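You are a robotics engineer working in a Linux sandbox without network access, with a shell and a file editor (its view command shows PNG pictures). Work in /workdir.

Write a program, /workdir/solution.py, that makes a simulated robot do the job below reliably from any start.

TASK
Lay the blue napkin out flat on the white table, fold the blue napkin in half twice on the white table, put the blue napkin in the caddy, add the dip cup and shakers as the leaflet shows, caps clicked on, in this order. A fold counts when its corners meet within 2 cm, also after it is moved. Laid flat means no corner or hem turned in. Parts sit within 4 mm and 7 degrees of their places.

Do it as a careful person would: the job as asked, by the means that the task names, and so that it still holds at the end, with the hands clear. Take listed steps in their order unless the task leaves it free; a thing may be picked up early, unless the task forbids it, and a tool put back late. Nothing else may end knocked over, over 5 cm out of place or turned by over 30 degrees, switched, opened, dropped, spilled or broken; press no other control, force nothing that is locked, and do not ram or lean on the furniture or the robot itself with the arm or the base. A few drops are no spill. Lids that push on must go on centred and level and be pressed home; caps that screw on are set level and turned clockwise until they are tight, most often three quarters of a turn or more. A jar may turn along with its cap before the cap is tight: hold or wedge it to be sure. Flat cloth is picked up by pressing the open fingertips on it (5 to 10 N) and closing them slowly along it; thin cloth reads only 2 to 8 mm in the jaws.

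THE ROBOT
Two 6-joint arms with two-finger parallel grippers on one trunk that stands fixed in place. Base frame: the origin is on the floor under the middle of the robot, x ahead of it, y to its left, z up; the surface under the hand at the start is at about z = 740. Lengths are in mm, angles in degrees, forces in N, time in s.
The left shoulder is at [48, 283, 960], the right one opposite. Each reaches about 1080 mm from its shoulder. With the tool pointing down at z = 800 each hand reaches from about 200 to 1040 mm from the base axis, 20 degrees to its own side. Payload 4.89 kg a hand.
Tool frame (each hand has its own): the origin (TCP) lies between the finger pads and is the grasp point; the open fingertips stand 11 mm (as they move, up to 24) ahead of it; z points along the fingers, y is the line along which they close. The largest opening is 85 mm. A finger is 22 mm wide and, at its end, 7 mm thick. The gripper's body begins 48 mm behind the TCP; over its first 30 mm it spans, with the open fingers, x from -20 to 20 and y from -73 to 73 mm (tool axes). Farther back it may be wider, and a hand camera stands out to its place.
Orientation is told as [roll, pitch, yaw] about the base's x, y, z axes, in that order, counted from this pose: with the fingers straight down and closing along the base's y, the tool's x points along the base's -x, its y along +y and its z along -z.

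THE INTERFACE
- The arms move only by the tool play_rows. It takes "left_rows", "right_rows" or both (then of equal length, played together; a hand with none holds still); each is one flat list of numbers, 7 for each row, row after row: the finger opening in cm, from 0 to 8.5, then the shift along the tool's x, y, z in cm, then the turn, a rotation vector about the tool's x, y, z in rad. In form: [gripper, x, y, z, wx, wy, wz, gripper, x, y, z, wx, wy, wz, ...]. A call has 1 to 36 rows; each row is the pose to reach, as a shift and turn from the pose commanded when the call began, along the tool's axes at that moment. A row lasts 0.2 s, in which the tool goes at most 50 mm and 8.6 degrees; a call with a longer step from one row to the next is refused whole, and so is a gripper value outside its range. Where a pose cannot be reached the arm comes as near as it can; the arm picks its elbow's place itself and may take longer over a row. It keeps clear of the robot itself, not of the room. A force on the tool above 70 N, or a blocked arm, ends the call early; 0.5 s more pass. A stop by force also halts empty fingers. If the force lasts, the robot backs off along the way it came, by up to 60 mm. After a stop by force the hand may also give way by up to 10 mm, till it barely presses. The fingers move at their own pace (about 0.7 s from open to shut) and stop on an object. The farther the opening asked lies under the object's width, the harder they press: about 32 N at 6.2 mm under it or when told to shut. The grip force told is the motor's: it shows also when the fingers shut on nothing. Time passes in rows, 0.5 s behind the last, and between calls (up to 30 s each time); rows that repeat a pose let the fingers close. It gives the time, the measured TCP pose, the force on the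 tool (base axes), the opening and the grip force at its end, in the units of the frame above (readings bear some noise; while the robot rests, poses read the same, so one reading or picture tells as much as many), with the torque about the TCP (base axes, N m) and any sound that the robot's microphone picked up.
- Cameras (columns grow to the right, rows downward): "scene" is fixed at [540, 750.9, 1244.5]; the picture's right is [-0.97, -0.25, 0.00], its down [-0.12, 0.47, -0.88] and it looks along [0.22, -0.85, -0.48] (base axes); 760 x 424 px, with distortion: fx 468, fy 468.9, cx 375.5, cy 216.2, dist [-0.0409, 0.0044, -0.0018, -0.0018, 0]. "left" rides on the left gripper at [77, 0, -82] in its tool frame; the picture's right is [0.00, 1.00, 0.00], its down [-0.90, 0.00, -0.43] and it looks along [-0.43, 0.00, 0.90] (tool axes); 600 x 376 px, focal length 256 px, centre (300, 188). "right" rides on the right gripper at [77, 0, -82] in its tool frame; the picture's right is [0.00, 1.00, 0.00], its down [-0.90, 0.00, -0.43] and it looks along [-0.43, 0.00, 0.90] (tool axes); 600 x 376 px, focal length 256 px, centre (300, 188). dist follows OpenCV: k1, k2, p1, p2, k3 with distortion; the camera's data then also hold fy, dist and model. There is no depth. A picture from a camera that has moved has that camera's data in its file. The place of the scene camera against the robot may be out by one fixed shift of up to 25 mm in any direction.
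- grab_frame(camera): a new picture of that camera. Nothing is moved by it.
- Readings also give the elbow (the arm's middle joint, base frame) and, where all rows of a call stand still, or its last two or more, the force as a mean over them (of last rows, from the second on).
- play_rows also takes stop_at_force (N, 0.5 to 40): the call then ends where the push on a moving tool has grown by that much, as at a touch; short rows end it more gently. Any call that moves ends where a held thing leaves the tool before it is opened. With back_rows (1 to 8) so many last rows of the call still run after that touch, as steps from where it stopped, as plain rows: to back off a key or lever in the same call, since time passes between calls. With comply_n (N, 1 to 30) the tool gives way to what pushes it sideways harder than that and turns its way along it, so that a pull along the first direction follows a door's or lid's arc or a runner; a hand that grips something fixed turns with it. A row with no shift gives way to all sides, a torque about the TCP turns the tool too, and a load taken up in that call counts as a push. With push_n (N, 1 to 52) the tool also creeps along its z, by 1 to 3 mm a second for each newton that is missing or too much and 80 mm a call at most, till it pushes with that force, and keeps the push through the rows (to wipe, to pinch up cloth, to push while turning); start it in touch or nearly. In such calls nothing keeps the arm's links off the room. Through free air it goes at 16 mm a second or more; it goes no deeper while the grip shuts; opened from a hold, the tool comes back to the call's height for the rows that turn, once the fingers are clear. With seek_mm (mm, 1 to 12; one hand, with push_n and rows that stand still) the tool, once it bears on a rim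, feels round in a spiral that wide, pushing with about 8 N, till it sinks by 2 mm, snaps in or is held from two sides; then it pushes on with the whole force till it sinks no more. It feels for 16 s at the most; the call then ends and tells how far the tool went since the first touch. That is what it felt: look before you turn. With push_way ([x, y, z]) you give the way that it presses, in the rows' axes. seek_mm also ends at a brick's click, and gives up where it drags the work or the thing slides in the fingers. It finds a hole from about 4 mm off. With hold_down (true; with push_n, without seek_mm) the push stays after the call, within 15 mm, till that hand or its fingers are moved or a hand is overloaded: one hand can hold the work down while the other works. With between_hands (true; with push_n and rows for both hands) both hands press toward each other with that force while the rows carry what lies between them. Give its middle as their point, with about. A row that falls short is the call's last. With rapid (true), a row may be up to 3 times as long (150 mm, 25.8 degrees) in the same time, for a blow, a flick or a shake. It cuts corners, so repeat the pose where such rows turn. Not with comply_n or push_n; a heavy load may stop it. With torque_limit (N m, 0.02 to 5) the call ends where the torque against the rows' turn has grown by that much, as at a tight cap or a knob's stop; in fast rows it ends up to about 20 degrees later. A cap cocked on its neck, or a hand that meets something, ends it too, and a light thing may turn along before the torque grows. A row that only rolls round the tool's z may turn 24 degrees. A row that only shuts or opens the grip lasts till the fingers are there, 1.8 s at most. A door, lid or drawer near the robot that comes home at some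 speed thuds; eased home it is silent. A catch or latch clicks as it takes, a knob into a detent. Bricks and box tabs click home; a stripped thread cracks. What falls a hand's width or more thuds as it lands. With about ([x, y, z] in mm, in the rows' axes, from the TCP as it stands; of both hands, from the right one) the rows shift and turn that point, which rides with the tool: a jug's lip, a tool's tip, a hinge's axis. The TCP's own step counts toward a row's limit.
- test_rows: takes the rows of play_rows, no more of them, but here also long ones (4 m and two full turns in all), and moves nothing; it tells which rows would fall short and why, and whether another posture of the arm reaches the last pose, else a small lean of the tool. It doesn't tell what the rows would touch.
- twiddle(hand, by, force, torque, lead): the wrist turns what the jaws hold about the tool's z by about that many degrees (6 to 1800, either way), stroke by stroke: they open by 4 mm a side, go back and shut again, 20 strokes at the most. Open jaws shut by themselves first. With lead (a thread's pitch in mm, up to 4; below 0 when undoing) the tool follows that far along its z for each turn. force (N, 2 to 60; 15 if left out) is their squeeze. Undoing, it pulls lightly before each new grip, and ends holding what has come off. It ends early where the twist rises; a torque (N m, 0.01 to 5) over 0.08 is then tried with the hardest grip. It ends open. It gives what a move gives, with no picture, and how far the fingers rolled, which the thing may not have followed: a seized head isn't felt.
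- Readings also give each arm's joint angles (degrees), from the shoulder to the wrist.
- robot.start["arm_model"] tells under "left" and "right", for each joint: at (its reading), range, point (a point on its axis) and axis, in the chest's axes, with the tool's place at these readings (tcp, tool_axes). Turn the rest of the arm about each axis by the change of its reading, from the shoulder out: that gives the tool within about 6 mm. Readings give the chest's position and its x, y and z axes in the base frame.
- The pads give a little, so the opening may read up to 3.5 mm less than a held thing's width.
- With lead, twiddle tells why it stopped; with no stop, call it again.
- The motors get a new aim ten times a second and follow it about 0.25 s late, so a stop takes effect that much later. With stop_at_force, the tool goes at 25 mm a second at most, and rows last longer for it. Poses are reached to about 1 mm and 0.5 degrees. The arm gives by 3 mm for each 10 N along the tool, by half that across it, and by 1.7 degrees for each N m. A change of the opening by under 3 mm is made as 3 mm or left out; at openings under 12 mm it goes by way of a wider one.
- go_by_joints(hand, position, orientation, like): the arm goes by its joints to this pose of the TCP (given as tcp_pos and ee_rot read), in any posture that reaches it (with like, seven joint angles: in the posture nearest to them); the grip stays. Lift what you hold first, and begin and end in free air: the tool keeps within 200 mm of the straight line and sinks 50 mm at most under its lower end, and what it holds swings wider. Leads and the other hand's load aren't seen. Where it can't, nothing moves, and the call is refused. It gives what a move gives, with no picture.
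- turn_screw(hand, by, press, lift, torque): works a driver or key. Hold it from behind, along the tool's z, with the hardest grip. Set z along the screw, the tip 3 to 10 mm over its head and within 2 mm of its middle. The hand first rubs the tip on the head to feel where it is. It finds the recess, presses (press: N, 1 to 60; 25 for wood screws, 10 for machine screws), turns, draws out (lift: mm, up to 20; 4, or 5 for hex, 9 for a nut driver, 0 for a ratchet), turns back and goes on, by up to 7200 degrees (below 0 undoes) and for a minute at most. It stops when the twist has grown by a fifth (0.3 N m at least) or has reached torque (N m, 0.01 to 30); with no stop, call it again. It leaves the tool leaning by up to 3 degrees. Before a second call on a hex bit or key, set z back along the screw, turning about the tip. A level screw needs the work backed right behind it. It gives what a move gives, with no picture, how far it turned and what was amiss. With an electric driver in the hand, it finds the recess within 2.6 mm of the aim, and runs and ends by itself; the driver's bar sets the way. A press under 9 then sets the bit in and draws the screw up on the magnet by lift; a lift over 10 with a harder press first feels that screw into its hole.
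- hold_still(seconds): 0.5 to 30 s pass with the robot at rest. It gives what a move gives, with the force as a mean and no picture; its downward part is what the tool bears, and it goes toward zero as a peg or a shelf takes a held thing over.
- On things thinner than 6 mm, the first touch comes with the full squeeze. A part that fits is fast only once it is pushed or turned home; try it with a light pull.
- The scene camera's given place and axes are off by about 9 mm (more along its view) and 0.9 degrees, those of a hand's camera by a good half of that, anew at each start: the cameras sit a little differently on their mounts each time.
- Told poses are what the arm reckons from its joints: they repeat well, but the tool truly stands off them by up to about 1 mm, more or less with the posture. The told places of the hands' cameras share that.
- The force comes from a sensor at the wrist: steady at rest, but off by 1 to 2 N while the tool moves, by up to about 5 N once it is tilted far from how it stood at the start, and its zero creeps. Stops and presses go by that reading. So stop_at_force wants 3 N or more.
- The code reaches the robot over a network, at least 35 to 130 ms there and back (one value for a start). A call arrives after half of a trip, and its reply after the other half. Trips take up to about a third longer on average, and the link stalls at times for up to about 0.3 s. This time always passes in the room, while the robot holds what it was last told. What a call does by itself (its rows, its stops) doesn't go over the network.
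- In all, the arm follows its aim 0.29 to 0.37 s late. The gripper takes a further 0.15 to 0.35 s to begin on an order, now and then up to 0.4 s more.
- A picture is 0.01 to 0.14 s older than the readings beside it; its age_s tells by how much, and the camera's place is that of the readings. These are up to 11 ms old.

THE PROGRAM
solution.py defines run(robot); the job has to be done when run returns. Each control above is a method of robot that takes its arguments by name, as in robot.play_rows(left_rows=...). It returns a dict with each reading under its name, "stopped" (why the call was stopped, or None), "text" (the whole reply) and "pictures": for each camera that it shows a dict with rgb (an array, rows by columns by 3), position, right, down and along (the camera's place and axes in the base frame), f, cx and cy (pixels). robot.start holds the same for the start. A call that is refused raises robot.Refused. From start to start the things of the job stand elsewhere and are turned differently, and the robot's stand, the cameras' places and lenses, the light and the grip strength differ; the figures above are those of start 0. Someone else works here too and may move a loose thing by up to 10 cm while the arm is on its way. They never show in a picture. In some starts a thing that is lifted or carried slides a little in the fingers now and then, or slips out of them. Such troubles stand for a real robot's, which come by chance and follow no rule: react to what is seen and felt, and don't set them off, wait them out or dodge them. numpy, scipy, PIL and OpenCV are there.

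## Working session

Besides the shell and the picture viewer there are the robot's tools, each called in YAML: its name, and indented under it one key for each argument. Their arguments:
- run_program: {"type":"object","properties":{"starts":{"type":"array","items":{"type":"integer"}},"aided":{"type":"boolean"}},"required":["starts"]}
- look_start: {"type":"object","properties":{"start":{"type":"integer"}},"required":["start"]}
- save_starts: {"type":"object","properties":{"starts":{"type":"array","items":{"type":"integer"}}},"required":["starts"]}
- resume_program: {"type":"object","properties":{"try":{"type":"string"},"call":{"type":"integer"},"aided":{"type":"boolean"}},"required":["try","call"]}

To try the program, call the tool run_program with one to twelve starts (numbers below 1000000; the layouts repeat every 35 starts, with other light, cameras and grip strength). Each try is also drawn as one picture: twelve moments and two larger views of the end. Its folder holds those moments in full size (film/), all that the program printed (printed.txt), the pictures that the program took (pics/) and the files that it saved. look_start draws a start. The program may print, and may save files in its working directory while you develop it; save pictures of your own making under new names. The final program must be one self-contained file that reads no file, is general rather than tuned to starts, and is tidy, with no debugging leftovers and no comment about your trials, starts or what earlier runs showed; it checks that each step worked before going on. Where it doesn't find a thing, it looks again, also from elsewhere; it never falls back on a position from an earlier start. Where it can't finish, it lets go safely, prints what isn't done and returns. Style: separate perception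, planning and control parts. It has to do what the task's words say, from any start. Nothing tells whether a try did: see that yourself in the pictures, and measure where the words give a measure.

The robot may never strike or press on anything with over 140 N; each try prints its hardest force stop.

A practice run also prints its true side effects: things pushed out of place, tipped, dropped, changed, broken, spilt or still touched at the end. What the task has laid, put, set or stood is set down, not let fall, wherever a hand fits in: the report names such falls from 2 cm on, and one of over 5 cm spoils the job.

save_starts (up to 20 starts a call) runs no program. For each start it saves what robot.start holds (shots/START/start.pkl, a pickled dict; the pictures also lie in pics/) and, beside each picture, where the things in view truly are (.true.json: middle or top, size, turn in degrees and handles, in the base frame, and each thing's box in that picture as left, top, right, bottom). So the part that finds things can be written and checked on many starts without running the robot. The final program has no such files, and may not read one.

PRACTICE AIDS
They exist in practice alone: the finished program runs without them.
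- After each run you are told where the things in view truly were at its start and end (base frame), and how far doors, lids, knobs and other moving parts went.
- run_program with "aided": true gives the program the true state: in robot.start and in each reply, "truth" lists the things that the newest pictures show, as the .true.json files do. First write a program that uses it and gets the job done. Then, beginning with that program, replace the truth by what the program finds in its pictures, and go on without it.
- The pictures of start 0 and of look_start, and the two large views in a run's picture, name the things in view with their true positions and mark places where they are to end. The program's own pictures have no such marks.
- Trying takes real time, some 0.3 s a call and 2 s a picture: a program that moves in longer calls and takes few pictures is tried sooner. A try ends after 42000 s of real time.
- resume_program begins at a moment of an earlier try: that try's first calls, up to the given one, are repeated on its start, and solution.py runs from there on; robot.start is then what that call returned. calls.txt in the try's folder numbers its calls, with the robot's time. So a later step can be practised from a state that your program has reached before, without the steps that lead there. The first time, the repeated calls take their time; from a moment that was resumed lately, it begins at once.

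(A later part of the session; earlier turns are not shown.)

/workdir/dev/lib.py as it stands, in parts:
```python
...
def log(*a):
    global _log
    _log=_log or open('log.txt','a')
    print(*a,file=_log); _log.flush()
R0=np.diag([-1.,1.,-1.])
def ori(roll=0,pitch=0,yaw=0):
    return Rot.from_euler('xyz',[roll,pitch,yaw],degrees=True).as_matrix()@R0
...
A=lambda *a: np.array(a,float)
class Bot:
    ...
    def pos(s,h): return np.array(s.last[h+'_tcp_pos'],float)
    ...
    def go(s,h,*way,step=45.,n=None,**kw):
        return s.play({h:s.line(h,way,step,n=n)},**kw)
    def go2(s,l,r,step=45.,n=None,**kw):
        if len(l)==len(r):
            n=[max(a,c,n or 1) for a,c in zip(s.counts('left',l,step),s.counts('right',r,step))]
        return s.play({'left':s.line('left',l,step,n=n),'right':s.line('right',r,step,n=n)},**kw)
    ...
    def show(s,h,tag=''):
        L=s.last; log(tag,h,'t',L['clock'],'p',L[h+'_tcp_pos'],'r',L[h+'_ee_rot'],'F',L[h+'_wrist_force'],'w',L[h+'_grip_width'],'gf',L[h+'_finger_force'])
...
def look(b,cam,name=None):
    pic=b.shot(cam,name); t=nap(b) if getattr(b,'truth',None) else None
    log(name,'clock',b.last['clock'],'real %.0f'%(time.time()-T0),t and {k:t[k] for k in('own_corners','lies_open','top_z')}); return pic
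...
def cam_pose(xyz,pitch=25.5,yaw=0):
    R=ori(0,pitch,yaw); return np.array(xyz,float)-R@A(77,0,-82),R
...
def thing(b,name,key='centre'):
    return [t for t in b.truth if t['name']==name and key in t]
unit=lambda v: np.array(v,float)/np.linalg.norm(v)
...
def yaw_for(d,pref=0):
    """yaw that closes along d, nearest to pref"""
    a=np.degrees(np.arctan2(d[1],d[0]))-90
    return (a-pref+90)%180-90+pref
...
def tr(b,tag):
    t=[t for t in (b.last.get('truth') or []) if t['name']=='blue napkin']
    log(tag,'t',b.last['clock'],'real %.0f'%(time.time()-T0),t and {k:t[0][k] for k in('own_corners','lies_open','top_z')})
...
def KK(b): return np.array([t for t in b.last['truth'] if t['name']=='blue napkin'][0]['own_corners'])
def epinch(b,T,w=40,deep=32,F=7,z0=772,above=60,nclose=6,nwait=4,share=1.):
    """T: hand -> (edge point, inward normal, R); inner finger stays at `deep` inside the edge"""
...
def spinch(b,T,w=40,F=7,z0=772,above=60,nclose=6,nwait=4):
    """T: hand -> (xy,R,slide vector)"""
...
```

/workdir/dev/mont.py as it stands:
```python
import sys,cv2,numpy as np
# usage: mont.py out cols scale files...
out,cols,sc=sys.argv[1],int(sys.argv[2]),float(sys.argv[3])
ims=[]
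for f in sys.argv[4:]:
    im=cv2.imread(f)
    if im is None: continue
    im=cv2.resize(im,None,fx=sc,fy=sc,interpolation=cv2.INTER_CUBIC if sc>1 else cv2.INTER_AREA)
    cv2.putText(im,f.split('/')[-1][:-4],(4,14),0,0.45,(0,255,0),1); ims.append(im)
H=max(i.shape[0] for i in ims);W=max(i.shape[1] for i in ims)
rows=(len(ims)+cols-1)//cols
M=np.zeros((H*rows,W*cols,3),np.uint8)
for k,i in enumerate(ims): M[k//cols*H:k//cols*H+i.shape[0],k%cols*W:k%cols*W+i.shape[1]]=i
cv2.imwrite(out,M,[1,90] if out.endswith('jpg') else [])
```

```bash
cd /workdir; R=$(ls -d runs/*|tail -1); cut -c1-240 $R/log.txt|grep -v '^[a-z][12][lr] '; tail -4 $R/calls.txt; python3 dev/mont.py dev/a.jpg 3 0.85 $R/{b1l,b1r,b2l,b2r,c}.png
```

```text
start t 113.7 real 122 {'own_corners': [[523.0, -123.0, 746.0], [527.0, -121.0, 744.0], [859.0, -132.0, 741.0], [850.0, -129.0, 758.0]], 'lies_open': 0.5, 'top_z': 758.0}
pinched in 11.0 left t 129.8 p [699.1, 29.5, 765.1] r [0.6, -0.1, -91.9] F [0.0, -0.1, 7.6] w 2.5 gf 28.7
pinched in 11.0 right t 129.8 p [693.2, -115.4, 765.9] r [-0.1, -0.2, 88.1] F [-1.9, -0.9, 8.5] w 2.5 gf 28.5
pinched t 129.8 real 241 {'own_corners': [[541.0, -117.0, 746.0], [544.0, -115.0, 744.0], [843.0, -130.0, 741.0], [834.0, -126.0, 759.0]], 'lies_open': 0.45, 'top_z': 767.0}
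hang t 133.9 real 276 {'own_corners': [[529.0, -117.0, 770.0], [535.0, -111.0, 769.0], [540.0, -113.0, 774.0], [575.0, -111.0, 778.0]], 'lies_open': 0.07, 'top_z': 935.0}
laid t 136.9 real 304 {'own_corners': [[599.0, -119.0, 747.0], [603.0, -116.0, 744.0], [609.0, -122.0, 745.0], [642.0, -111.0, 741.0]], 'lies_open': 0.24, 'top_z': 769.0}
up t 139.2 real 316 {'own_corners': [[600.0, -119.0, 747.0], [603.0, -116.0, 744.0], [609.0, -122.0, 744.0], [642.0, -111.0, 741.0]], 'lies_open': 0.26, 'top_z': 760.0}
spread 43.174066289845804
c clock 142.8 real 322 {'own_corners': [[600.0, -119.0, 747.0], [603.0, -116.0, 744.0], [609.0, -122.0, 744.0], [642.0, -111.0, 741.0]], 'lies_open': 0.26, 'top_z': 760.0}
55 139.3 s grab_frame
56 139.5 s grab_frame
57 142.8 s play_rows
58 143.0 s grab_frame
```

View /workdir/dev/a.jpg

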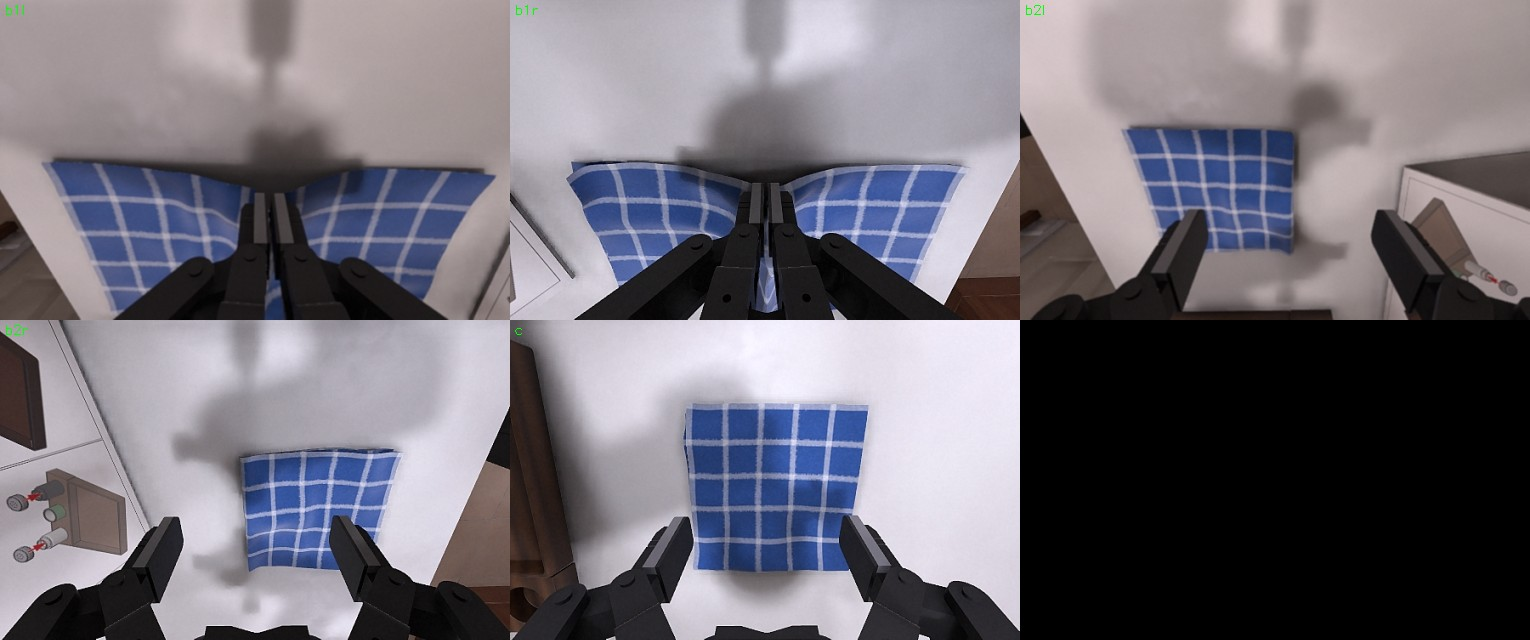

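```bash
cd /workdir; cat > dev/f11.py <<'EOF'
def spread(b):
    K=KK(b); log('spread',max(np.linalg.norm(a-c) for a in K for c in K))
@safe
def run(robot):
    b=Bot(robot); b.truth=robot.start['truth']; tr(b,'start')
    K=KK(b)[:,:2]; n=unit(A(1,-0.02)); u=A(-n[1],n[0]); e=K[1]+n*163+u*78
    R=ori(0,0,yaw_for(n,90)); R=Rot.from_rotvec(A(*u,0)*np.radians(4)).as_matrix()@R; log(R[:,2])
    epinch(b,{'right':(e,-n,R)},F=9,w=48,deep=32); tr(b,'pinched'); look(b,'right','a')
    p=b.pos('right')
    b.go2([cam_pose((480,100,960),-25,90)],[(p+A(0,0,50),)]); look(b,'right','b')
    b.go('right',(p+A(-60,0,130),),(p+A(-140,0,190),),step=30); tr(b,'hang');  look(b,'left','c'); look(b,'scene','d')
    y=-365
    b.go('right',((500,y,950),),((490,y,860),),((540,y,815),),((620,y,800),),((690,y,785),),((715,y,775),),step=30); tr(b,'laid'); look(b,'right','e')
    p=b.pos('right')
    b.go('right',(None,None,56),(None,None,56),(p+A(0,0,80),),cam_pose((620,y,950),15)+(85,)); look(b,'right','f'); spread(b)
EOF
cat dev/lib.py dev/f11.py > solution.py
```

```text
(no output)
```

resume_program:
  try: "020_start18"
  call: 57
  aided: true

```text
start 18: the program ran to its end; ended at 167 s after 12 calls; force stops 0; side effects: none; picture: runs/021_start18/film.png
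truly, at the start (base frame, mm): blue napkin middle [830.0, 210.0, 758.0], its own corners [[736.0, 257.0, 741.0], [730.0, 156.0, 755.0], [926.0, 158.0, 741.0], [888.0, 310.0, 741.0]], 26% lying open; white table top [820.0, -55.0, 740.0], turned 0.0 degrees; caddy top [657.0, -365.0, 745.0], turned -90.0 degrees; salt shaker middle [596.0, 304.0, 775.0], turned -73.0 degrees; pepper shaker middle [801.0, 415.0, 775.0], turned -66.0 degrees; dip cup middle [635.0, 212.0, 762.0], turned 173.0 degrees; shaker cap middle [754.0, 309.0, 748.0], turned 83.0 degrees; shaker cap middle [677.0, 330.0, 748.0], turned 11.0 degrees; caddy middle [689.0, -365.0, 754.0], turned -90.0 degrees; caddy leaflet middle [1001.0, -205.0, 873.0], turned -84.0 degrees
truly, at the end (base frame, mm): blue napkin middle [649.0, -370.0, 749.0], its own corners [[594.0, -466.0, 757.0], [574.0, -453.0, 755.0], [582.0, -458.0, 751.0], [571.0, -441.0, 746.0]], 26% lying open; caddy top [657.0, -365.0, 745.0], turned -90.0 degrees; salt shaker middle [596.0, 304.0, 775.0], turned -73.0 degrees; pepper shaker middle [801.0, 415.0, 775.0], turned -66.0 degrees; dip cup middle [610.0, 415.0, 762.0], turned 173.0 degrees; shaker cap middle [754.0, 309.0, 748.0], turned 83.0 degrees; shaker cap middle [677.0, 330.0, 748.0], turned 11.0 degrees; caddy middle [689.0, -365.0, 754.0], turned -90.0 degrees; caddy leaflet middle [1001.0, -205.0, 873.0], turned -84.0 degrees
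```

```bash
cd /workdir; R=$(ls -d runs/*|tail -1); cut -c1-240 $R/log.txt|grep -v '^[a-e] '; python3 dev/mont.py dev/a.jpg 3 0.85 $R/{a,b,c,d,e,f}.png
```

```text
start t 142.8 real 199 {'own_corners': [[600.0, -119.0, 747.0], [603.0, -116.0, 744.0], [609.0, -122.0, 744.0], [642.0, -111.0, 741.0]], 'lies_open': 0.26, 'top_z': 760.0}
[-0.06974253  0.00139485 -0.99756405]
pinched in 3.2 right t 149.8 p [738.7, -40.1, 766.9] r [4.2, -0.2, 88.5] F [1.5, 0.3, 9.8] w 2.9 gf 28.9
pinched t 149.8 real 236 {'own_corners': [[609.0, -132.0, 754.0], [604.0, -127.0, 747.0], [612.0, -132.0, 747.0], [644.0, -118.0, 741.0]], 'lies_open': 0.24, 'top_z': 768.0}
hang t 155.6 real 287 {'own_corners': [[601.0, -110.0, 797.0], [595.0, -114.0, 785.0], [616.0, -108.0, 793.0], [618.0, -73.0, 793.0]], 'lies_open': 0.1, 'top_z': 952.0}
laid t 161.9 real 338 {'own_corners': [[594.0, -466.0, 757.0], [574.0, -453.0, 756.0], [582.0, -458.0, 751.0], [571.0, -441.0, 746.0]], 'lies_open': 0.25, 'top_z': 773.0}
f clock 166.7 real 351 {'own_corners': [[594.0, -466.0, 757.0], [574.0, -453.0, 755.0], [582.0, -458.0, 751.0], [571.0, -441.0, 746.0]], 'lies_open': 0.26, 'top_z': 773.0}
spread 35.70714214271425
```

View /workdir/dev/a.jpg

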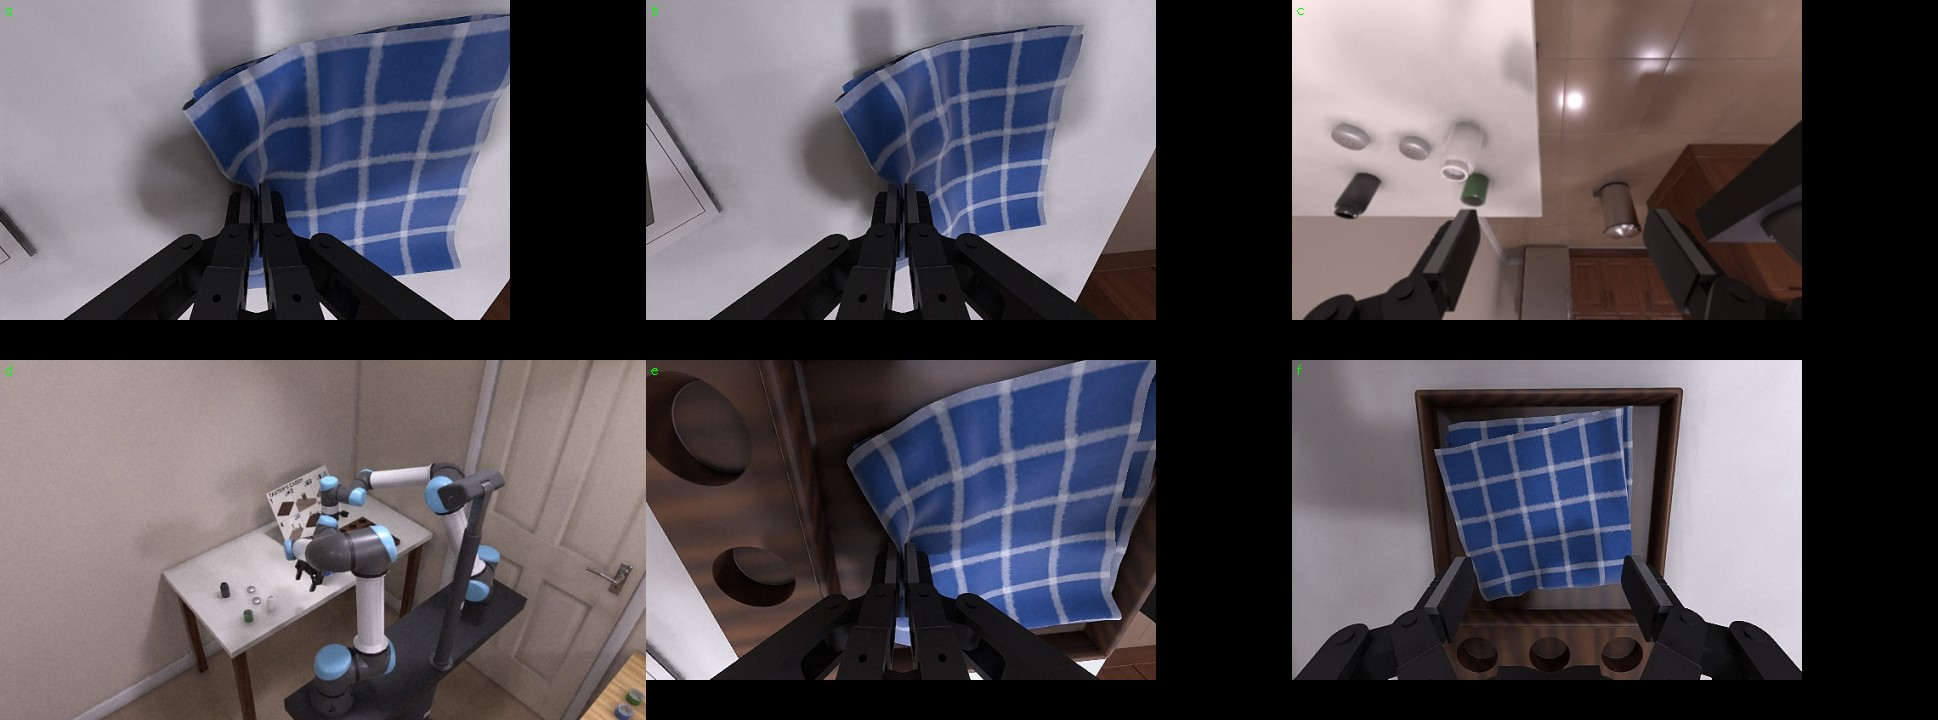

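```bash
cd /workdir; cat > dev/f12.py <<'EOF'
def spread(b):
    K=KK(b); log('spread',max(np.linalg.norm(a-c) for a in K for c in K))
def transfer(b,deep,w):
    K=KK(b)[:,:2]; n=A(1,0); u=A(-n[1],n[0]); e=K[1]+n*163+u*78
    R=ori(0,0,yaw_for(n,90)); R=Rot.from_rotvec(A(*u,0)*np.radians(3)).as_matrix()@R
    epinch(b,{'right':(e,-n,R)},F=8,w=w,deep=deep); tr(b,'pinched'); look(b,'right','d')
    p=b.pos('right')
    b.go('right',(p+A(0,0,50),),(p+A(-60,0,130),),(p+A(-140,0,190),),step=30); tr(b,'hang'); look(b,'right','e')
    y=-365
    b.go('right',((500,y,950),),((490,y,860),),((540,y,815),),((620,y,800),),((690,y,785),),((722,y,775),),step=30); tr(b,'laid'); look(b,'right','f')
    p=b.pos('right')
    b.go('right',(None,None,40),(None,None,40),(p+A(0,0,80),),cam_pose((620,y,950),15)+(85,)); look(b,'right','g'); spread(b)
@safe
def run(robot):
    b=Bot(robot); b.truth=robot.start['truth']; tr(b,'start')
    K=KK(b)[:,:2]; n=unit(K[2]-K[1]); u=A(-n[1],n[0]); m=(K[1]+K[2])/2
    b.go2([((m[0],m[1]+250,880),ori(0,0,-90))],[((m[0],m[1]-50,880),ori(0,0,90))])
    R={'left':ori(0,0,yaw_for(n,-90)),'right':ori(0,0,yaw_for(n,90))}
    spinch(b,{'left':(m+u*156,R['left'],u*0),'right':(m-u*4,R['right'],u*14)},nclose=4); tr(b,'pinched')
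    P={h:b.pos(h)[:2] for h in R}; d=np.linalg.norm(P['left']-P['right'])+2; yc=-40
    way=[(470,945),(460,850),(500,810),(580,795),(700,780),(740,772)]
    W={h:[((*P[h],945),)]+[((x,yc+s*d/2,z),ori(0,0,-90*s)) for x,z in way] for h,s in(('left',1),('right',-1))}
    b.go2(W['left'],W['right'],step=35); tr(b,'laid')
    pl,pr=b.pos('left'),b.pos('right')
    b.go2([(None,None,40)]*2+[(pl+A(0,0,100),None,85)],[(None,None,40)]*2+[(pr+A(0,0,100),None,85)]); tr(b,'up'); spread(b)
    look(b,'left','a'); look(b,'right','b')
    b.go2([((600,300,950),ori(),85)],[cam_pose((620,yc,950),15)+(85,)]); look(b,'right','c')
    transfer(b,18,32)
EOF
cat dev/lib.py dev/f12.py > solution.py
```

```text
(no output)
```

resume_program:
  try: "017_start18"
  call: 45
  aided: true

```text
start 18: the program ran to its end; ended at 162 s after 18 calls; force stops 0; side effects: none; picture: runs/022_start18/film.png
truly, at the start (base frame, mm): blue napkin middle [830.0, 210.0, 758.0], its own corners [[736.0, 257.0, 741.0], [730.0, 156.0, 755.0], [926.0, 158.0, 741.0], [888.0, 310.0, 741.0]], 26% lying open; white table top [820.0, -55.0, 740.0], turned 0.0 degrees; caddy top [657.0, -365.0, 745.0], turned -90.0 degrees; salt shaker middle [596.0, 304.0, 775.0], turned -73.0 degrees; pepper shaker middle [801.0, 415.0, 775.0], turned -66.0 degrees; dip cup middle [635.0, 212.0, 762.0], turned 173.0 degrees; shaker cap middle [754.0, 309.0, 748.0], turned 83.0 degrees; shaker cap middle [677.0, 330.0, 748.0], turned 11.0 degrees; caddy middle [689.0, -365.0, 754.0], turned -90.0 degrees; caddy leaflet middle [1001.0, -205.0, 873.0], turned -84.0 degrees
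truly, at the end (base frame, mm): blue napkin middle [646.0, -365.0, 748.0], its own corners [[567.0, -445.0, 756.0], [569.0, -444.0, 754.0], [569.0, -444.0, 751.0], [567.0, -438.0, 746.0]], 26% lying open; white table top [820.0, -55.0, 740.0], turned 0.0 degrees; caddy top [657.0, -365.0, 745.0], turned -90.0 degrees; salt shaker middle [596.0, 304.0, 775.0], turned -73.0 degrees; pepper shaker middle [801.0, 415.0, 775.0], turned -66.0 degrees; dip cup middle [610.0, 415.0, 762.0], turned 173.0 degrees; shaker cap middle [754.0, 309.0, 748.0], turned 83.0 degrees; shaker cap middle [677.0, 330.0, 748.0], turned 11.0 degrees; caddy middle [689.0, -365.0, 754.0], turned -90.0 degrees; caddy leaflet middle [1001.0, -205.0, 873.0], turned -84.0 degrees
```

```bash
cd /workdir; R=$(ls -d runs/*|tail -1); cut -c1-240 $R/log.txt|grep -v '^[a-f] '; tail -16 $R/calls.txt | tr '\n' ';'; python3 dev/mont.py dev/a.jpg 3 0.85 $R/{b,c,d,e,f,g}.png
```

```text
start t 113.7 real 9 {'own_corners': [[523.0, -123.0, 746.0], [527.0, -121.0, 744.0], [859.0, -132.0, 741.0], [850.0, -129.0, 758.0]], 'lies_open': 0.5, 'top_z': 758.0}
pinched in 9.7 left t 128.5 p [698.7, 29.2, 765.1] r [0.0, 0.2, -91.9] F [-1.3, 1.3, 8.1] w 2.9 gf 12.2
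pinched in 9.7 right t 128.5 p [693.4, -115.8, 765.9] r [0.2, -0.4, 87.9] F [0.0, 0.3, 7.1] w 2.9 gf 11.2
pinched t 128.5 real 100 {'own_corners': [[541.0, -118.0, 746.0], [544.0, -117.0, 744.0], [843.0, -129.0, 741.0], [834.0, -125.0, 758.0]], 'lies_open': 0.45, 'top_z': 769.0}
laid t 134.7 real 154 {'own_corners': [[586.0, -121.0, 750.0], [590.0, -120.0, 748.0], [592.0, -121.0, 745.0], [604.0, -123.0, 741.0]], 'lies_open': 0.24, 'top_z': 766.0}
up t 137.0 real 168 {'own_corners': [[585.0, -120.0, 751.0], [589.0, -119.0, 748.0], [591.0, -121.0, 745.0], [603.0, -123.0, 741.0]], 'lies_open': 0.25, 'top_z': 758.0}
spread 20.808652046684813
pinched in 3.8 right t 148.1 p [737.0, -41.1, 765.9] r [2.7, -0.2, 90.3] F [1.4, 1.1, 7.5] w 3.2 gf 28.4
pinched t 148.1 real 219 {'own_corners': [[588.0, -120.0, 752.0], [590.0, -119.0, 749.0], [592.0, -120.0, 746.0], [604.0, -123.0, 741.0]], 'lies_open': 0.24, 'top_z': 759.0}
hang t 150.9 real 241 {'own_corners': [[573.0, -118.0, 778.0], [579.0, -111.0, 776.0], [591.0, -115.0, 781.0], [611.0, -99.0, 776.0]], 'lies_open': 0.07, 'top_z': 941.0}
laid t 157.2 real 300 {'own_corners': [[567.0, -445.0, 756.0], [569.0, -444.0, 754.0], [569.0, -444.0, 751.0], [567.0, -438.0, 746.0]], 'lies_open': 0.24, 'top_z': 767.0}
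g clock 161.9 real 320 {'own_corners': [[567.0, -445.0, 756.0], [569.0, -444.0, 754.0], [569.0, -444.0, 751.0], [567.0, -438.0, 746.0]], 'lies_open': 0.26, 'top_z': 758.0}
spread 12.206555615733702
48 128.5 s play_rows;49 134.7 s play_rows;50 137.0 s play_rows;51 137.1 s grab_frame;52 137.3 s grab_frame;53 140.5 s play_rows;54 140.6 s grab_frame;55 144.3 s play_rows;56 148.1 s play_rows;57 148.2 s grab_frame;58 150.9 s play_rows;59 151.1 s grab_frame;60 157.2 s play_rows;61 157.3 s grab_frame;62 161.9 s play_rows;63 162.0 s grab_frame;
```

View /workdir/dev/a.jpg

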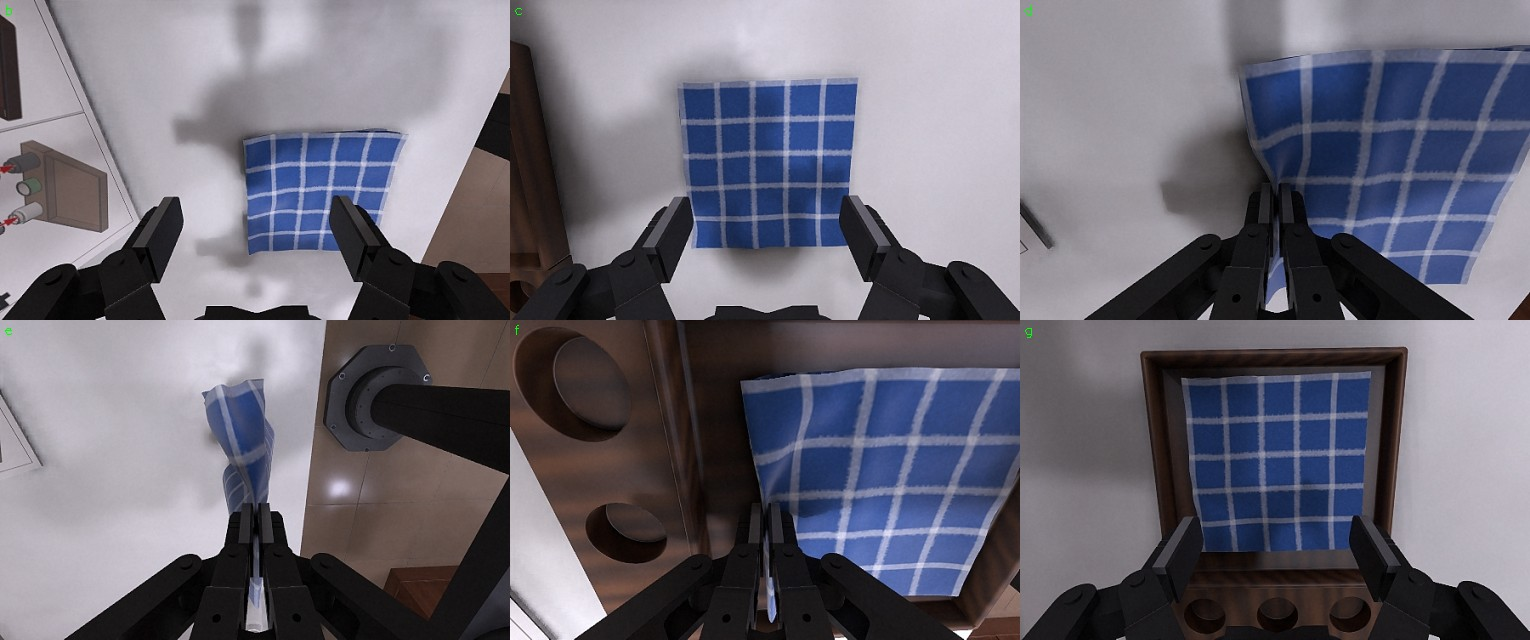

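```bash
cd /workdir; cat > dev/g1.py <<'EOF'
def view(T,dist,tilt,yaw,roll=0):
    R=ori(0,0,yaw)@R0.T@ori(roll,25.5-tilt,0)
    along=R@A(-0.43,0,0.903); down=R@A(-0.903,0,-0.43)
    aim=unit(along-0.12*down)
    return A(*T)-aim*dist-R@A(77,0,-82),R,85
@safe
def run(robot):
    b=Bot(robot); b.truth=robot.start['truth']
    b.go2([cam_pose((660,260,1170),16)+(85,)],[cam_pose((660,-340,1170),16)+(85,)]); look(b,'left','l0'); look(b,'right','r0')
    c=thing(b,'caddy')[0]['centre']; ty=c[1]+310
    L=(760,ty+300,750); Rr=(740,ty-300,760)
    V=[(330,12,75,0),(330,12,-75,0),(270,38,0,0),(300,10,0,22),(380,0,130,0)]
    for i,(d,t,y,r) in enumerate(V):
        b.go2([view(L,d,t,y,r)],[view(Rr,d,t,y if i!=4 else -y,-r)]); b.show('left'); b.show('right')
        look(b,'left','l%d'%(i+1)); look(b,'right','r%d'%(i+1))
EOF
cat dev/lib.py dev/g1.py > solution.py
```

```text
(no output)
```

run_program:
  starts: [1,2,3,4,5,7,8,9,13,14,19,24]
  aided: true

```text
start 1: the program ran to its end; ended at 21 s after 18 calls; force stops 0; side effects: none; picture: runs/023_start1/film.png
truly, at the start (base frame, mm): blue napkin middle [853.0, 216.0, 759.0], its own corners [[776.0, 277.0, 741.0], [765.0, 182.0, 750.0], [962.0, 191.0, 740.0], [926.0, 299.0, 741.0]], 26% lying open; white table top [820.0, -55.0, 740.0], turned 0.0 degrees; caddy top [657.0, -365.0, 745.0], turned -90.0 degrees; salt shaker middle [682.0, 108.0, 775.0], turned 131.0 degrees; pepper shaker middle [728.0, 316.0, 775.0], turned 37.0 degrees; dip cup middle [650.0, 433.0, 762.0], turned -139.0 degrees; shaker cap middle [815.0, 425.0, 748.0], turned 132.0 degrees; shaker cap middle [568.0, 144.0, 748.0], turned 160.0 degrees; caddy middle [689.0, -365.0, 754.0], turned -90.0 degrees
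truly, at the end (base frame, mm): blue napkin middle [853.0, 216.0, 759.0], its own corners [[776.0, 277.0, 741.0], [765.0, 182.0, 750.0], [962.0, 191.0, 740.0], [926.0, 299.0, 741.0]], 26% lying open; white table top [820.0, -55.0, 740.0], turned 0.0 degrees; caddy top [657.0, -365.0, 745.0], turned -90.0 degrees; salt shaker middle [682.0, 108.0, 775.0], turned 131.0 degrees; pepper shaker middle [728.0, 316.0, 775.0], turned 37.0 degrees; dip cup middle [650.0, 433.0, 762.0], turned -139.0 degrees; shaker cap middle [815.0, 425.0, 748.0], turned 132.0 degrees; shaker cap middle [568.0, 144.0, 748.0], turned 160.0 degrees; caddy middle [689.0, -365.0, 754.0], turned -90.0 degrees

start 2: the program ran to its end; ended at 19 s after 18 calls; force stops 0; side effects: none; picture: runs/023_start2/film.png
truly, at the start (base frame, mm): blue napkin middle [868.0, 221.0, 757.0], its own corners [[763.0, 277.0, 741.0], [793.0, 165.0, 759.0], [965.0, 184.0, 741.0], [921.0, 322.0, 741.0]], 23% lying open; white table top [820.0, -55.0, 740.0], turned 0.0 degrees; caddy top [657.0, -365.0, 745.0], turned -90.0 degrees; salt shaker middle [717.0, 418.0, 775.0], turned -77.0 degrees; pepper shaker middle [587.0, 121.0, 775.0], turned 119.0 degrees; dip cup middle [563.0, 305.0, 762.0], turned -79.0 degrees; shaker cap middle [681.0, 334.0, 748.0], turned 22.0 degrees; shaker cap middle [766.0, 302.0, 748.0], turned 172.0 degrees; caddy middle [689.0, -365.0, 754.0], turned -90.0 degrees
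truly, at the end (base frame, mm): blue napkin middle [868.0, 221.0, 757.0], its own corners [[763.0, 277.0, 741.0], [793.0, 165.0, 759.0], [965.0, 184.0, 741.0], [921.0, 322.0, 741.0]], 23% lying open; white table top [820.0, -55.0, 740.0], turned 0.0 degrees; caddy top [657.0, -365.0, 745.0], turned -90.0 degrees; salt shaker middle [717.0, 418.0, 775.0], turned -77.0 degrees; pepper shaker middle [587.0, 121.0, 775.0], turned 119.0 degrees; dip cup middle [563.0, 305.0, 762.0], turned -79.0 degrees; shaker cap middle [681.0, 334.0, 748.0], turned 22.0 degrees; shaker cap middle [766.0, 302.0, 748.0], turned 172.0 degrees; caddy middle [689.0, -365.0, 754.0], turned -90.0 degrees

start 3: the program ran to its end; ended at 20 s after 18 calls; force stops 0; side effects: none; picture: runs/023_start3/film.png
truly, at the start (base frame, mm): blue napkin middle [796.0, 136.0, 757.0], its own corners [[706.0, 178.0, 741.0], [705.0, 79.0, 752.0], [851.0, 62.0, 741.0], [832.0, 231.0, 741.0]], 25% lying open; white table top [820.0, -105.0, 740.0], turned 0.0 degrees; caddy top [657.0, -415.0, 745.0], turned -90.0 degrees; salt shaker middle [846.0, 278.0, 775.0], turned 5.0 degrees; pepper shaker middle [553.0, 413.0, 775.0], turned 178.0 degrees; dip cup middle [670.0, 398.0, 762.0], turned -56.0 degrees; shaker cap middle [578.0, 220.0, 748.0], turned -108.0 degrees; shaker cap middle [607.0, 93.0, 748.0], turned 56.0 degrees; caddy middle [689.0, -415.0, 754.0], turned -90.0 degrees
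truly, at the end (base frame, mm): blue napkin middle [796.0, 136.0, 757.0], its own corners [[706.0, 178.0, 741.0], [705.0, 79.0, 752.0], [851.0, 62.0, 741.0], [832.0, 231.0, 741.0]], 25% lying open; white table top [820.0, -105.0, 740.0], turned 0.0 degrees; caddy top [657.0, -415.0, 745.0], turned -90.0 degrees; salt shaker middle [846.0, 278.0, 775.0], turned 5.0 degrees; pepper shaker middle [553.0, 413.0, 775.0], turned 178.0 degrees; dip cup middle [670.0, 398.0, 762.0], turned -56.0 degrees; shaker cap middle [578.0, 220.0, 748.0], turned -108.0 degrees; shaker cap middle [607.0, 93.0, 748.0], turned 56.0 degrees; caddy middle [689.0, -415.0, 754.0], turned -90.0 degrees; caddy leaflet middle [964.0, -237.0, 873.0], turned -84.0 degrees

start 4: the program ran to its end; ended at 22 s after 18 calls; force stops 0; side effects: none; picture: runs/023_start4/film.png
truly, at the start (base frame, mm): blue napkin middle [769.0, 245.0, 760.0], its own corners [[667.0, 291.0, 741.0], [673.0, 195.0, 748.0], [815.0, 308.0, 775.0], [853.0, 332.0, 741.0]], 21% lying open; white table top [820.0, -55.0, 740.0], turned 0.0 degrees; caddy top [657.0, -365.0, 745.0], turned -90.0 degrees; salt shaker middle [583.0, 75.0, 775.0], turned 165.0 degrees; pepper shaker middle [588.0, 328.0, 775.0], turned 148.0 degrees; dip cup middle [655.0, 320.0, 762.0], turned -180.0 degrees; shaker cap middle [732.0, 464.0, 748.0], turned -46.0 degrees; shaker cap middle [730.0, 302.0, 748.0], turned 9.0 degrees; caddy middle [689.0, -365.0, 754.0], turned -90.0 degrees
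truly, at the end (base frame, mm): blue napkin middle [769.0, 245.0, 760.0], its own corners [[667.0, 291.0, 741.0], [673.0, 195.0, 748.0], [815.0, 308.0, 775.0], [853.0, 332.0, 741.0]], 21% lying open; white table top [820.0, -55.0, 740.0], turned 0.0 degrees; caddy top [657.0, -365.0, 745.0], turned -90.0 degrees; salt shaker middle [583.0, 75.0, 775.0], turned 165.0 degrees; pepper shaker middle [588.0, 328.0, 775.0], turned 148.0 degrees; dip cup middle [655.0, 320.0, 762.0], turned -180.0 degrees; shaker cap middle [732.0, 464.0, 748.0], turned -46.0 degrees; shaker cap middle [730.0, 302.0, 748.0], turned 9.0 degrees; caddy middle [689.0, -365.0, 754.0], turned -90.0 degrees

start 5: the program ran to its end; ended at 20 s after 18 calls; force stops 0; side effects: none; picture: runs/023_start5/film.png
truly, at the start (base frame, mm): blue napkin middle [845.0, 195.0, 759.0], its own corners [[778.0, 222.0, 741.0], [757.0, 139.0, 755.0], [910.0, 252.0, 776.0], [819.0, 252.0, 741.0]], 20% lying open; white table top [820.0, -105.0, 740.0], turned 0.0 degrees; caddy top [657.0, -415.0, 745.0], turned -90.0 degrees; salt shaker middle [585.0, 295.0, 775.0], turned 124.0 degrees; pepper shaker middle [657.0, 178.0, 775.0], turned 159.0 degrees; dip cup middle [568.0, 129.0, 762.0], turned 31.0 degrees; shaker cap middle [746.0, 319.0, 748.0], turned 68.0 degrees; shaker cap middle [668.0, 301.0, 748.0], turned -167.0 degrees; caddy middle [689.0, -415.0, 754.0], turned -90.0 degrees; caddy leaflet middle [954.0, -236.0, 873.0], turned -93.0 degrees
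truly, at the end (base frame, mm): blue napkin middle [845.0, 195.0, 759.0], its own corners [[778.0, 222.0, 741.0], [757.0, 139.0, 755.0], [910.0, 252.0, 776.0], [819.0, 252.0, 741.0]], 20% lying open; white table top [820.0, -105.0, 740.0], turned 0.0 degrees; caddy top [657.0, -415.0, 745.0], turned -90.0 degrees; salt shaker middle [585.0, 295.0, 775.0], turned 124.0 degrees; pepper shaker middle [657.0, 178.0, 775.0], turned 159.0 degrees; dip cup middle [568.0, 129.0, 762.0], turned 31.0 degrees; shaker cap middle [746.0, 319.0, 748.0], turned 68.0 degrees; shaker cap middle [668.0, 301.0, 748.0], turned -167.0 degrees; caddy middle [689.0, -415.0, 754.0], turned -90.0 degrees; caddy leaflet middle [954.0, -236.0, 873.0], turned -93.0 degrees

start 7: the program ran to its end; ended at 19 s after 18 calls; force stops 0; side effects: none; picture: runs/023_start7/film.png
truly, at the start (base frame, mm): blue napkin middle [855.0, 162.0, 758.0], its own corners [[762.0, 220.0, 741.0], [758.0, 122.0, 744.0], [927.0, 119.0, 744.0], [933.0, 250.0, 741.0]], 22% lying open; white table top [820.0, -105.0, 740.0], turned 0.0 degrees; caddy top [657.0, -415.0, 745.0], turned -90.0 degrees; salt shaker middle [744.0, 384.0, 775.0], turned -15.0 degrees; pepper shaker middle [643.0, 82.0, 775.0], turned -155.0 degrees; dip cup middle [581.0, 405.0, 762.0], turned -1.0 degrees; shaker cap middle [618.0, -35.0, 748.0], turned -106.0 degrees; shaker cap middle [759.0, 447.0, 748.0], turned 0.0 degrees; caddy middle [689.0, -415.0, 754.0], turned -90.0 degrees
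truly, at the end (base frame, mm): blue napkin middle [855.0, 162.0, 758.0], its own corners [[762.0, 220.0, 741.0], [758.0, 122.0, 744.0], [927.0, 119.0, 744.0], [933.0, 250.0, 741.0]], 22% lying open; white table top [820.0, -105.0, 740.0], turned 0.0 degrees; caddy top [657.0, -415.0, 745.0], turned -90.0 degrees; salt shaker middle [744.0, 384.0, 775.0], turned -15.0 degrees; pepper shaker middle [643.0, 82.0, 775.0], turned -155.0 degrees; dip cup middle [581.0, 405.0, 762.0], turned -1.0 degrees; shaker cap middle [618.0, -35.0, 748.0], turned -106.0 degrees; caddy middle [689.0, -415.0, 754.0], turned -90.0 degrees

start 8: the program ran to its end; ended at 22 s after 18 calls; force stops 0; side effects: none; picture: runs/023_start8/film.png
truly, at the start (base frame, mm): blue napkin middle [843.0, 373.0, 758.0], its own corners [[734.0, 383.0, 740.0], [791.0, 288.0, 741.0], [943.0, 345.0, 741.0], [868.0, 487.0, 741.0]], 23% lying open; white table top [820.0, 45.0, 740.0], turned 0.0 degrees; caddy top [657.0, -265.0, 745.0], turned -90.0 degrees; salt shaker middle [687.0, 131.0, 775.0], turned -47.0 degrees; pepper shaker middle [648.0, 309.0, 775.0], turned 49.0 degrees; dip cup middle [665.0, 394.0, 762.0], turned -34.0 degrees; shaker cap middle [691.0, 495.0, 748.0], turned 19.0 degrees; shaker cap middle [534.0, 457.0, 748.0], turned -68.0 degrees; caddy middle [689.0, -265.0, 754.0], turned -90.0 degrees
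truly, at the end (base frame, mm): blue napkin middle [843.0, 373.0, 758.0], its own corners [[734.0, 383.0, 740.0], [791.0, 288.0, 741.0], [943.0, 345.0, 741.0], [868.0, 487.0, 741.0]], 23% lying open; white table top [820.0, 45.0, 740.0], turned 0.0 degrees; caddy top [657.0, -265.0, 745.0], turned -90.0 degrees; salt shaker middle [687.0, 131.0, 775.0], turned -47.0 degrees; pepper shaker middle [648.0, 309.0, 775.0], turned 49.0 degrees; dip cup middle [665.0, 394.0, 762.0], turned -34.0 degrees; shaker cap middle [691.0, 495.0, 748.0], turned 19.0 degrees; shaker cap middle [534.0, 457.0, 748.0], turned -68.0 degrees; caddy middle [689.0, -265.0, 754.0], turned -90.0 degrees

start 9: the program ran to its end; ended at 20 s after 18 calls; force stops 0; side effects: none; picture: runs/023_start9/film.png
truly, at the start (base frame, mm): blue napkin middle [872.0, 252.0, 757.0], its own corners [[769.0, 263.0, 741.0], [804.0, 175.0, 751.0], [955.0, 195.0, 741.0], [871.0, 359.0, 741.0]], 24% lying open; white table top [820.0, -55.0, 740.0], turned 0.0 degrees; caddy top [657.0, -365.0, 745.0], turned -90.0 degrees; salt shaker middle [578.0, 218.0, 775.0], turned 131.0 degrees; pepper shaker middle [590.0, 370.0, 775.0], turned -38.0 degrees; dip cup middle [658.0, 217.0, 762.0], turned 77.0 degrees; shaker cap middle [680.0, 24.0, 748.0], turned 15.0 degrees; shaker cap middle [698.0, 353.0, 748.0], turned 104.0 degrees; caddy middle [689.0, -365.0, 754.0], turned -90.0 degrees; caddy leaflet middle [943.0, -203.0, 873.0], turned -90.0 degrees
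truly, at the end (base frame, mm): blue napkin middle [872.0, 252.0, 757.0], its own corners [[769.0, 263.0, 741.0], [804.0, 175.0, 751.0], [955.0, 195.0, 741.0], [871.0, 359.0, 741.0]], 24% lying open; white table top [820.0, -55.0, 740.0], turned 0.0 degrees; caddy top [657.0, -365.0, 745.0], turned -90.0 degrees; salt shaker middle [578.0, 218.0, 775.0], turned 131.0 degrees; pepper shaker middle [590.0, 370.0, 775.0], turned -38.0 degrees; dip cup middle [658.0, 217.0, 762.0], turned 77.0 degrees; shaker cap middle [680.0, 24.0, 748.0], turned 15.0 degrees; shaker cap middle [698.0, 353.0, 748.0], turned 104.0 degrees; caddy middle [689.0, -365.0, 754.0], turned -90.0 degrees; caddy leaflet middle [943.0, -203.0, 873.0], turned -90.0 degrees

start 13: the program ran to its end; ended at 20 s after 18 calls; force stops 0; side effects: none; picture: runs/023_start13/film.png
truly, at the start (base frame, mm): blue napkin middle [885.0, 180.0, 757.0], its own corners [[794.0, 221.0, 741.0], [781.0, 131.0, 741.0], [1001.0, 177.0, 741.0], [981.0, 273.0, 741.0]], 24% lying open; white table top [820.0, -105.0, 740.0], turned 0.0 degrees; caddy top [657.0, -415.0, 745.0], turned -90.0 degrees; salt shaker middle [721.0, 399.0, 775.0], turned -64.0 degrees; pepper shaker middle [915.0, 354.0, 775.0], turned -24.0 degrees; dip cup middle [777.0, 311.0, 762.0], turned -147.0 degrees; shaker cap middle [558.0, 268.0, 748.0], turned 41.0 degrees; shaker cap middle [604.0, 119.0, 748.0], turned -138.0 degrees; caddy middle [689.0, -415.0, 754.0], turned -90.0 degrees
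truly, at the end (base frame, mm): blue napkin middle [885.0, 180.0, 757.0], its own corners [[794.0, 221.0, 741.0], [781.0, 131.0, 741.0], [1001.0, 177.0, 741.0], [981.0, 273.0, 741.0]], 24% lying open; caddy top [657.0, -415.0, 745.0], turned -90.0 degrees; salt shaker middle [721.0, 399.0, 775.0], turned -64.0 degrees; pepper shaker middle [915.0, 354.0, 775.0], turned -24.0 degrees; dip cup middle [777.0, 311.0, 762.0], turned -147.0 degrees; shaker cap middle [558.0, 268.0, 748.0], turned 41.0 degrees; shaker cap middle [604.0, 119.0, 748.0], turned -138.0 degrees; caddy middle [689.0, -415.0, 754.0], turned -90.0 degrees

start 14: the program ran to its end; ended at 20 s after 18 calls; force stops 0; side effects: none; picture: runs/023_start14/film.png
truly, at the start (base frame, mm): blue napkin middle [822.0, 139.0, 758.0], its own corners [[711.0, 189.0, 741.0], [755.0, 73.0, 748.0], [874.0, 129.0, 774.0], [871.0, 250.0, 741.0]], 22% lying open; white table top [820.0, -155.0, 740.0], turned 0.0 degrees; caddy top [657.0, -465.0, 745.0], turned -90.0 degrees; salt shaker middle [651.0, 403.0, 775.0], turned 18.0 degrees; pepper shaker middle [728.0, 224.0, 775.0], turned -52.0 degrees; dip cup middle [671.0, 292.0, 762.0], turned 97.0 degrees; shaker cap middle [589.0, 347.0, 748.0], turned -96.0 degrees; shaker cap middle [697.0, 22.0, 748.0], turned -30.0 degrees; caddy middle [689.0, -465.0, 754.0], turned -90.0 degrees; caddy leaflet middle [971.0, -208.0, 873.0], turned -88.0 degrees
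truly, at the end (base frame, mm): blue napkin middle [822.0, 139.0, 758.0], its own corners [[711.0, 189.0, 741.0], [755.0, 73.0, 748.0], [874.0, 129.0, 774.0], [871.0, 250.0, 741.0]], 22% lying open; white table top [820.0, -155.0, 740.0], turned 0.0 degrees; caddy top [657.0, -465.0, 745.0], turned -90.0 degrees; salt shaker middle [651.0, 403.0, 775.0], turned 18.0 degrees; pepper shaker middle [728.0, 224.0, 775.0], turned -52.0 degrees; dip cup middle [671.0, 292.0, 762.0], turned 97.0 degrees; shaker cap middle [589.0, 347.0, 748.0], turned -96.0 degrees; shaker cap middle [697.0, 22.0, 748.0], turned -30.0 degrees; caddy middle [689.0, -465.0, 754.0], turned -90.0 degrees

start 19: the program ran to its end; ended at 20 s after 18 calls; force stops 0; side effects: none; picture: runs/023_start19/film.png
truly, at the start (base frame, mm): blue napkin middle [884.0, 207.0, 757.0], its own corners [[786.0, 254.0, 741.0], [781.0, 142.0, 744.0], [990.0, 166.0, 741.0], [914.0, 318.0, 741.0]], 28% lying open; white table top [820.0, -105.0, 740.0], turned 0.0 degrees; caddy top [657.0, -415.0, 745.0], turned -90.0 degrees; salt shaker middle [614.0, 320.0, 775.0], turned -83.0 degrees; pepper shaker middle [866.0, 373.0, 775.0], turned -138.0 degrees; dip cup middle [685.0, 288.0, 762.0], turned -59.0 degrees; shaker cap middle [565.0, 427.0, 748.0], turned 44.0 degrees; shaker cap middle [730.0, 17.0, 748.0], turned 5.0 degrees; caddy middle [689.0, -415.0, 754.0], turned -90.0 degrees
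truly, at the end (base frame, mm): blue napkin middle [884.0, 207.0, 757.0], its own corners [[786.0, 254.0, 741.0], [781.0, 142.0, 744.0], [990.0, 166.0, 741.0], [914.0, 318.0, 741.0]], 28% lying open; white table top [820.0, -105.0, 740.0], turned 0.0 degrees; caddy top [657.0, -415.0, 745.0], turned -90.0 degrees; salt shaker middle [614.0, 320.0, 775.0], turned -83.0 degrees; pepper shaker middle [866.0, 373.0, 775.0], turned -138.0 degrees; dip cup middle [685.0, 288.0, 762.0], turned -59.0 degrees; shaker cap middle [565.0, 427.0, 748.0], turned 44.0 degrees; shaker cap middle [730.0, 17.0, 748.0], turned 5.0 degrees; caddy middle [689.0, -415.0, 754.0], turned -90.0 degrees

start 24: the program ran to its end; ended at 22 s after 18 calls; force stops 0; side effects: none; picture: runs/023_start24/film.png
truly, at the start (base frame, mm): blue napkin middle [877.0, 319.0, 756.0], its own corners [[787.0, 378.0, 741.0], [777.0, 270.0, 748.0], [961.0, 296.0, 741.0], [957.0, 412.0, 741.0]], 24% lying open; white table top [820.0, -5.0, 740.0], turned 0.0 degrees; caddy top [657.0, -315.0, 745.0], turned -90.0 degrees; salt shaker middle [558.0, 289.0, 775.0], turned 3.0 degrees; pepper shaker middle [661.0, 349.0, 775.0], turned -15.0 degrees; dip cup middle [804.0, 445.0, 762.0], turned 147.0 degrees; shaker cap middle [566.0, 397.0, 748.0], turned 91.0 degrees; shaker cap middle [668.0, 159.0, 748.0], turned -54.0 degrees; caddy middle [689.0, -315.0, 754.0], turned -90.0 degrees; caddy leaflet middle [954.0, -49.0, 873.0], turned -91.0 degrees
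truly, at the end (base frame, mm): blue napkin middle [877.0, 319.0, 756.0], its own corners [[787.0, 378.0, 741.0], [777.0, 270.0, 748.0], [961.0, 296.0, 741.0], [957.0, 412.0, 741.0]], 24% lying open; white table top [820.0, -5.0, 740.0], turned 0.0 degrees; caddy top [657.0, -315.0, 745.0], turned -90.0 degrees; salt shaker middle [558.0, 289.0, 775.0], turned 3.0 degrees; pepper shaker middle [661.0, 349.0, 775.0], turned -15.0 degrees; dip cup middle [804.0, 445.0, 762.0], turned 147.0 degrees; shaker cap middle [566.0, 397.0, 748.0], turned 91.0 degrees; shaker cap middle [668.0, 159.0, 748.0], turned -54.0 degrees; caddy middle [689.0, -315.0, 754.0], turned -90.0 degrees
```

```bash
cd /workdir; grep -h note runs/023*/log.txt | cut -c1-200 | sort | uniq -c; R=runs/023_start4; python3 dev/mont.py dev/a.jpg 3 0.85 $R/l?.png $R/r?.png
```

```text
      1    note: left hand out of reach, approached as far as the arm can: row 5 (row 5: joint 3 at its end (1 is at the shoulder); short by 9.0 mm and 3.0 degrees)
```

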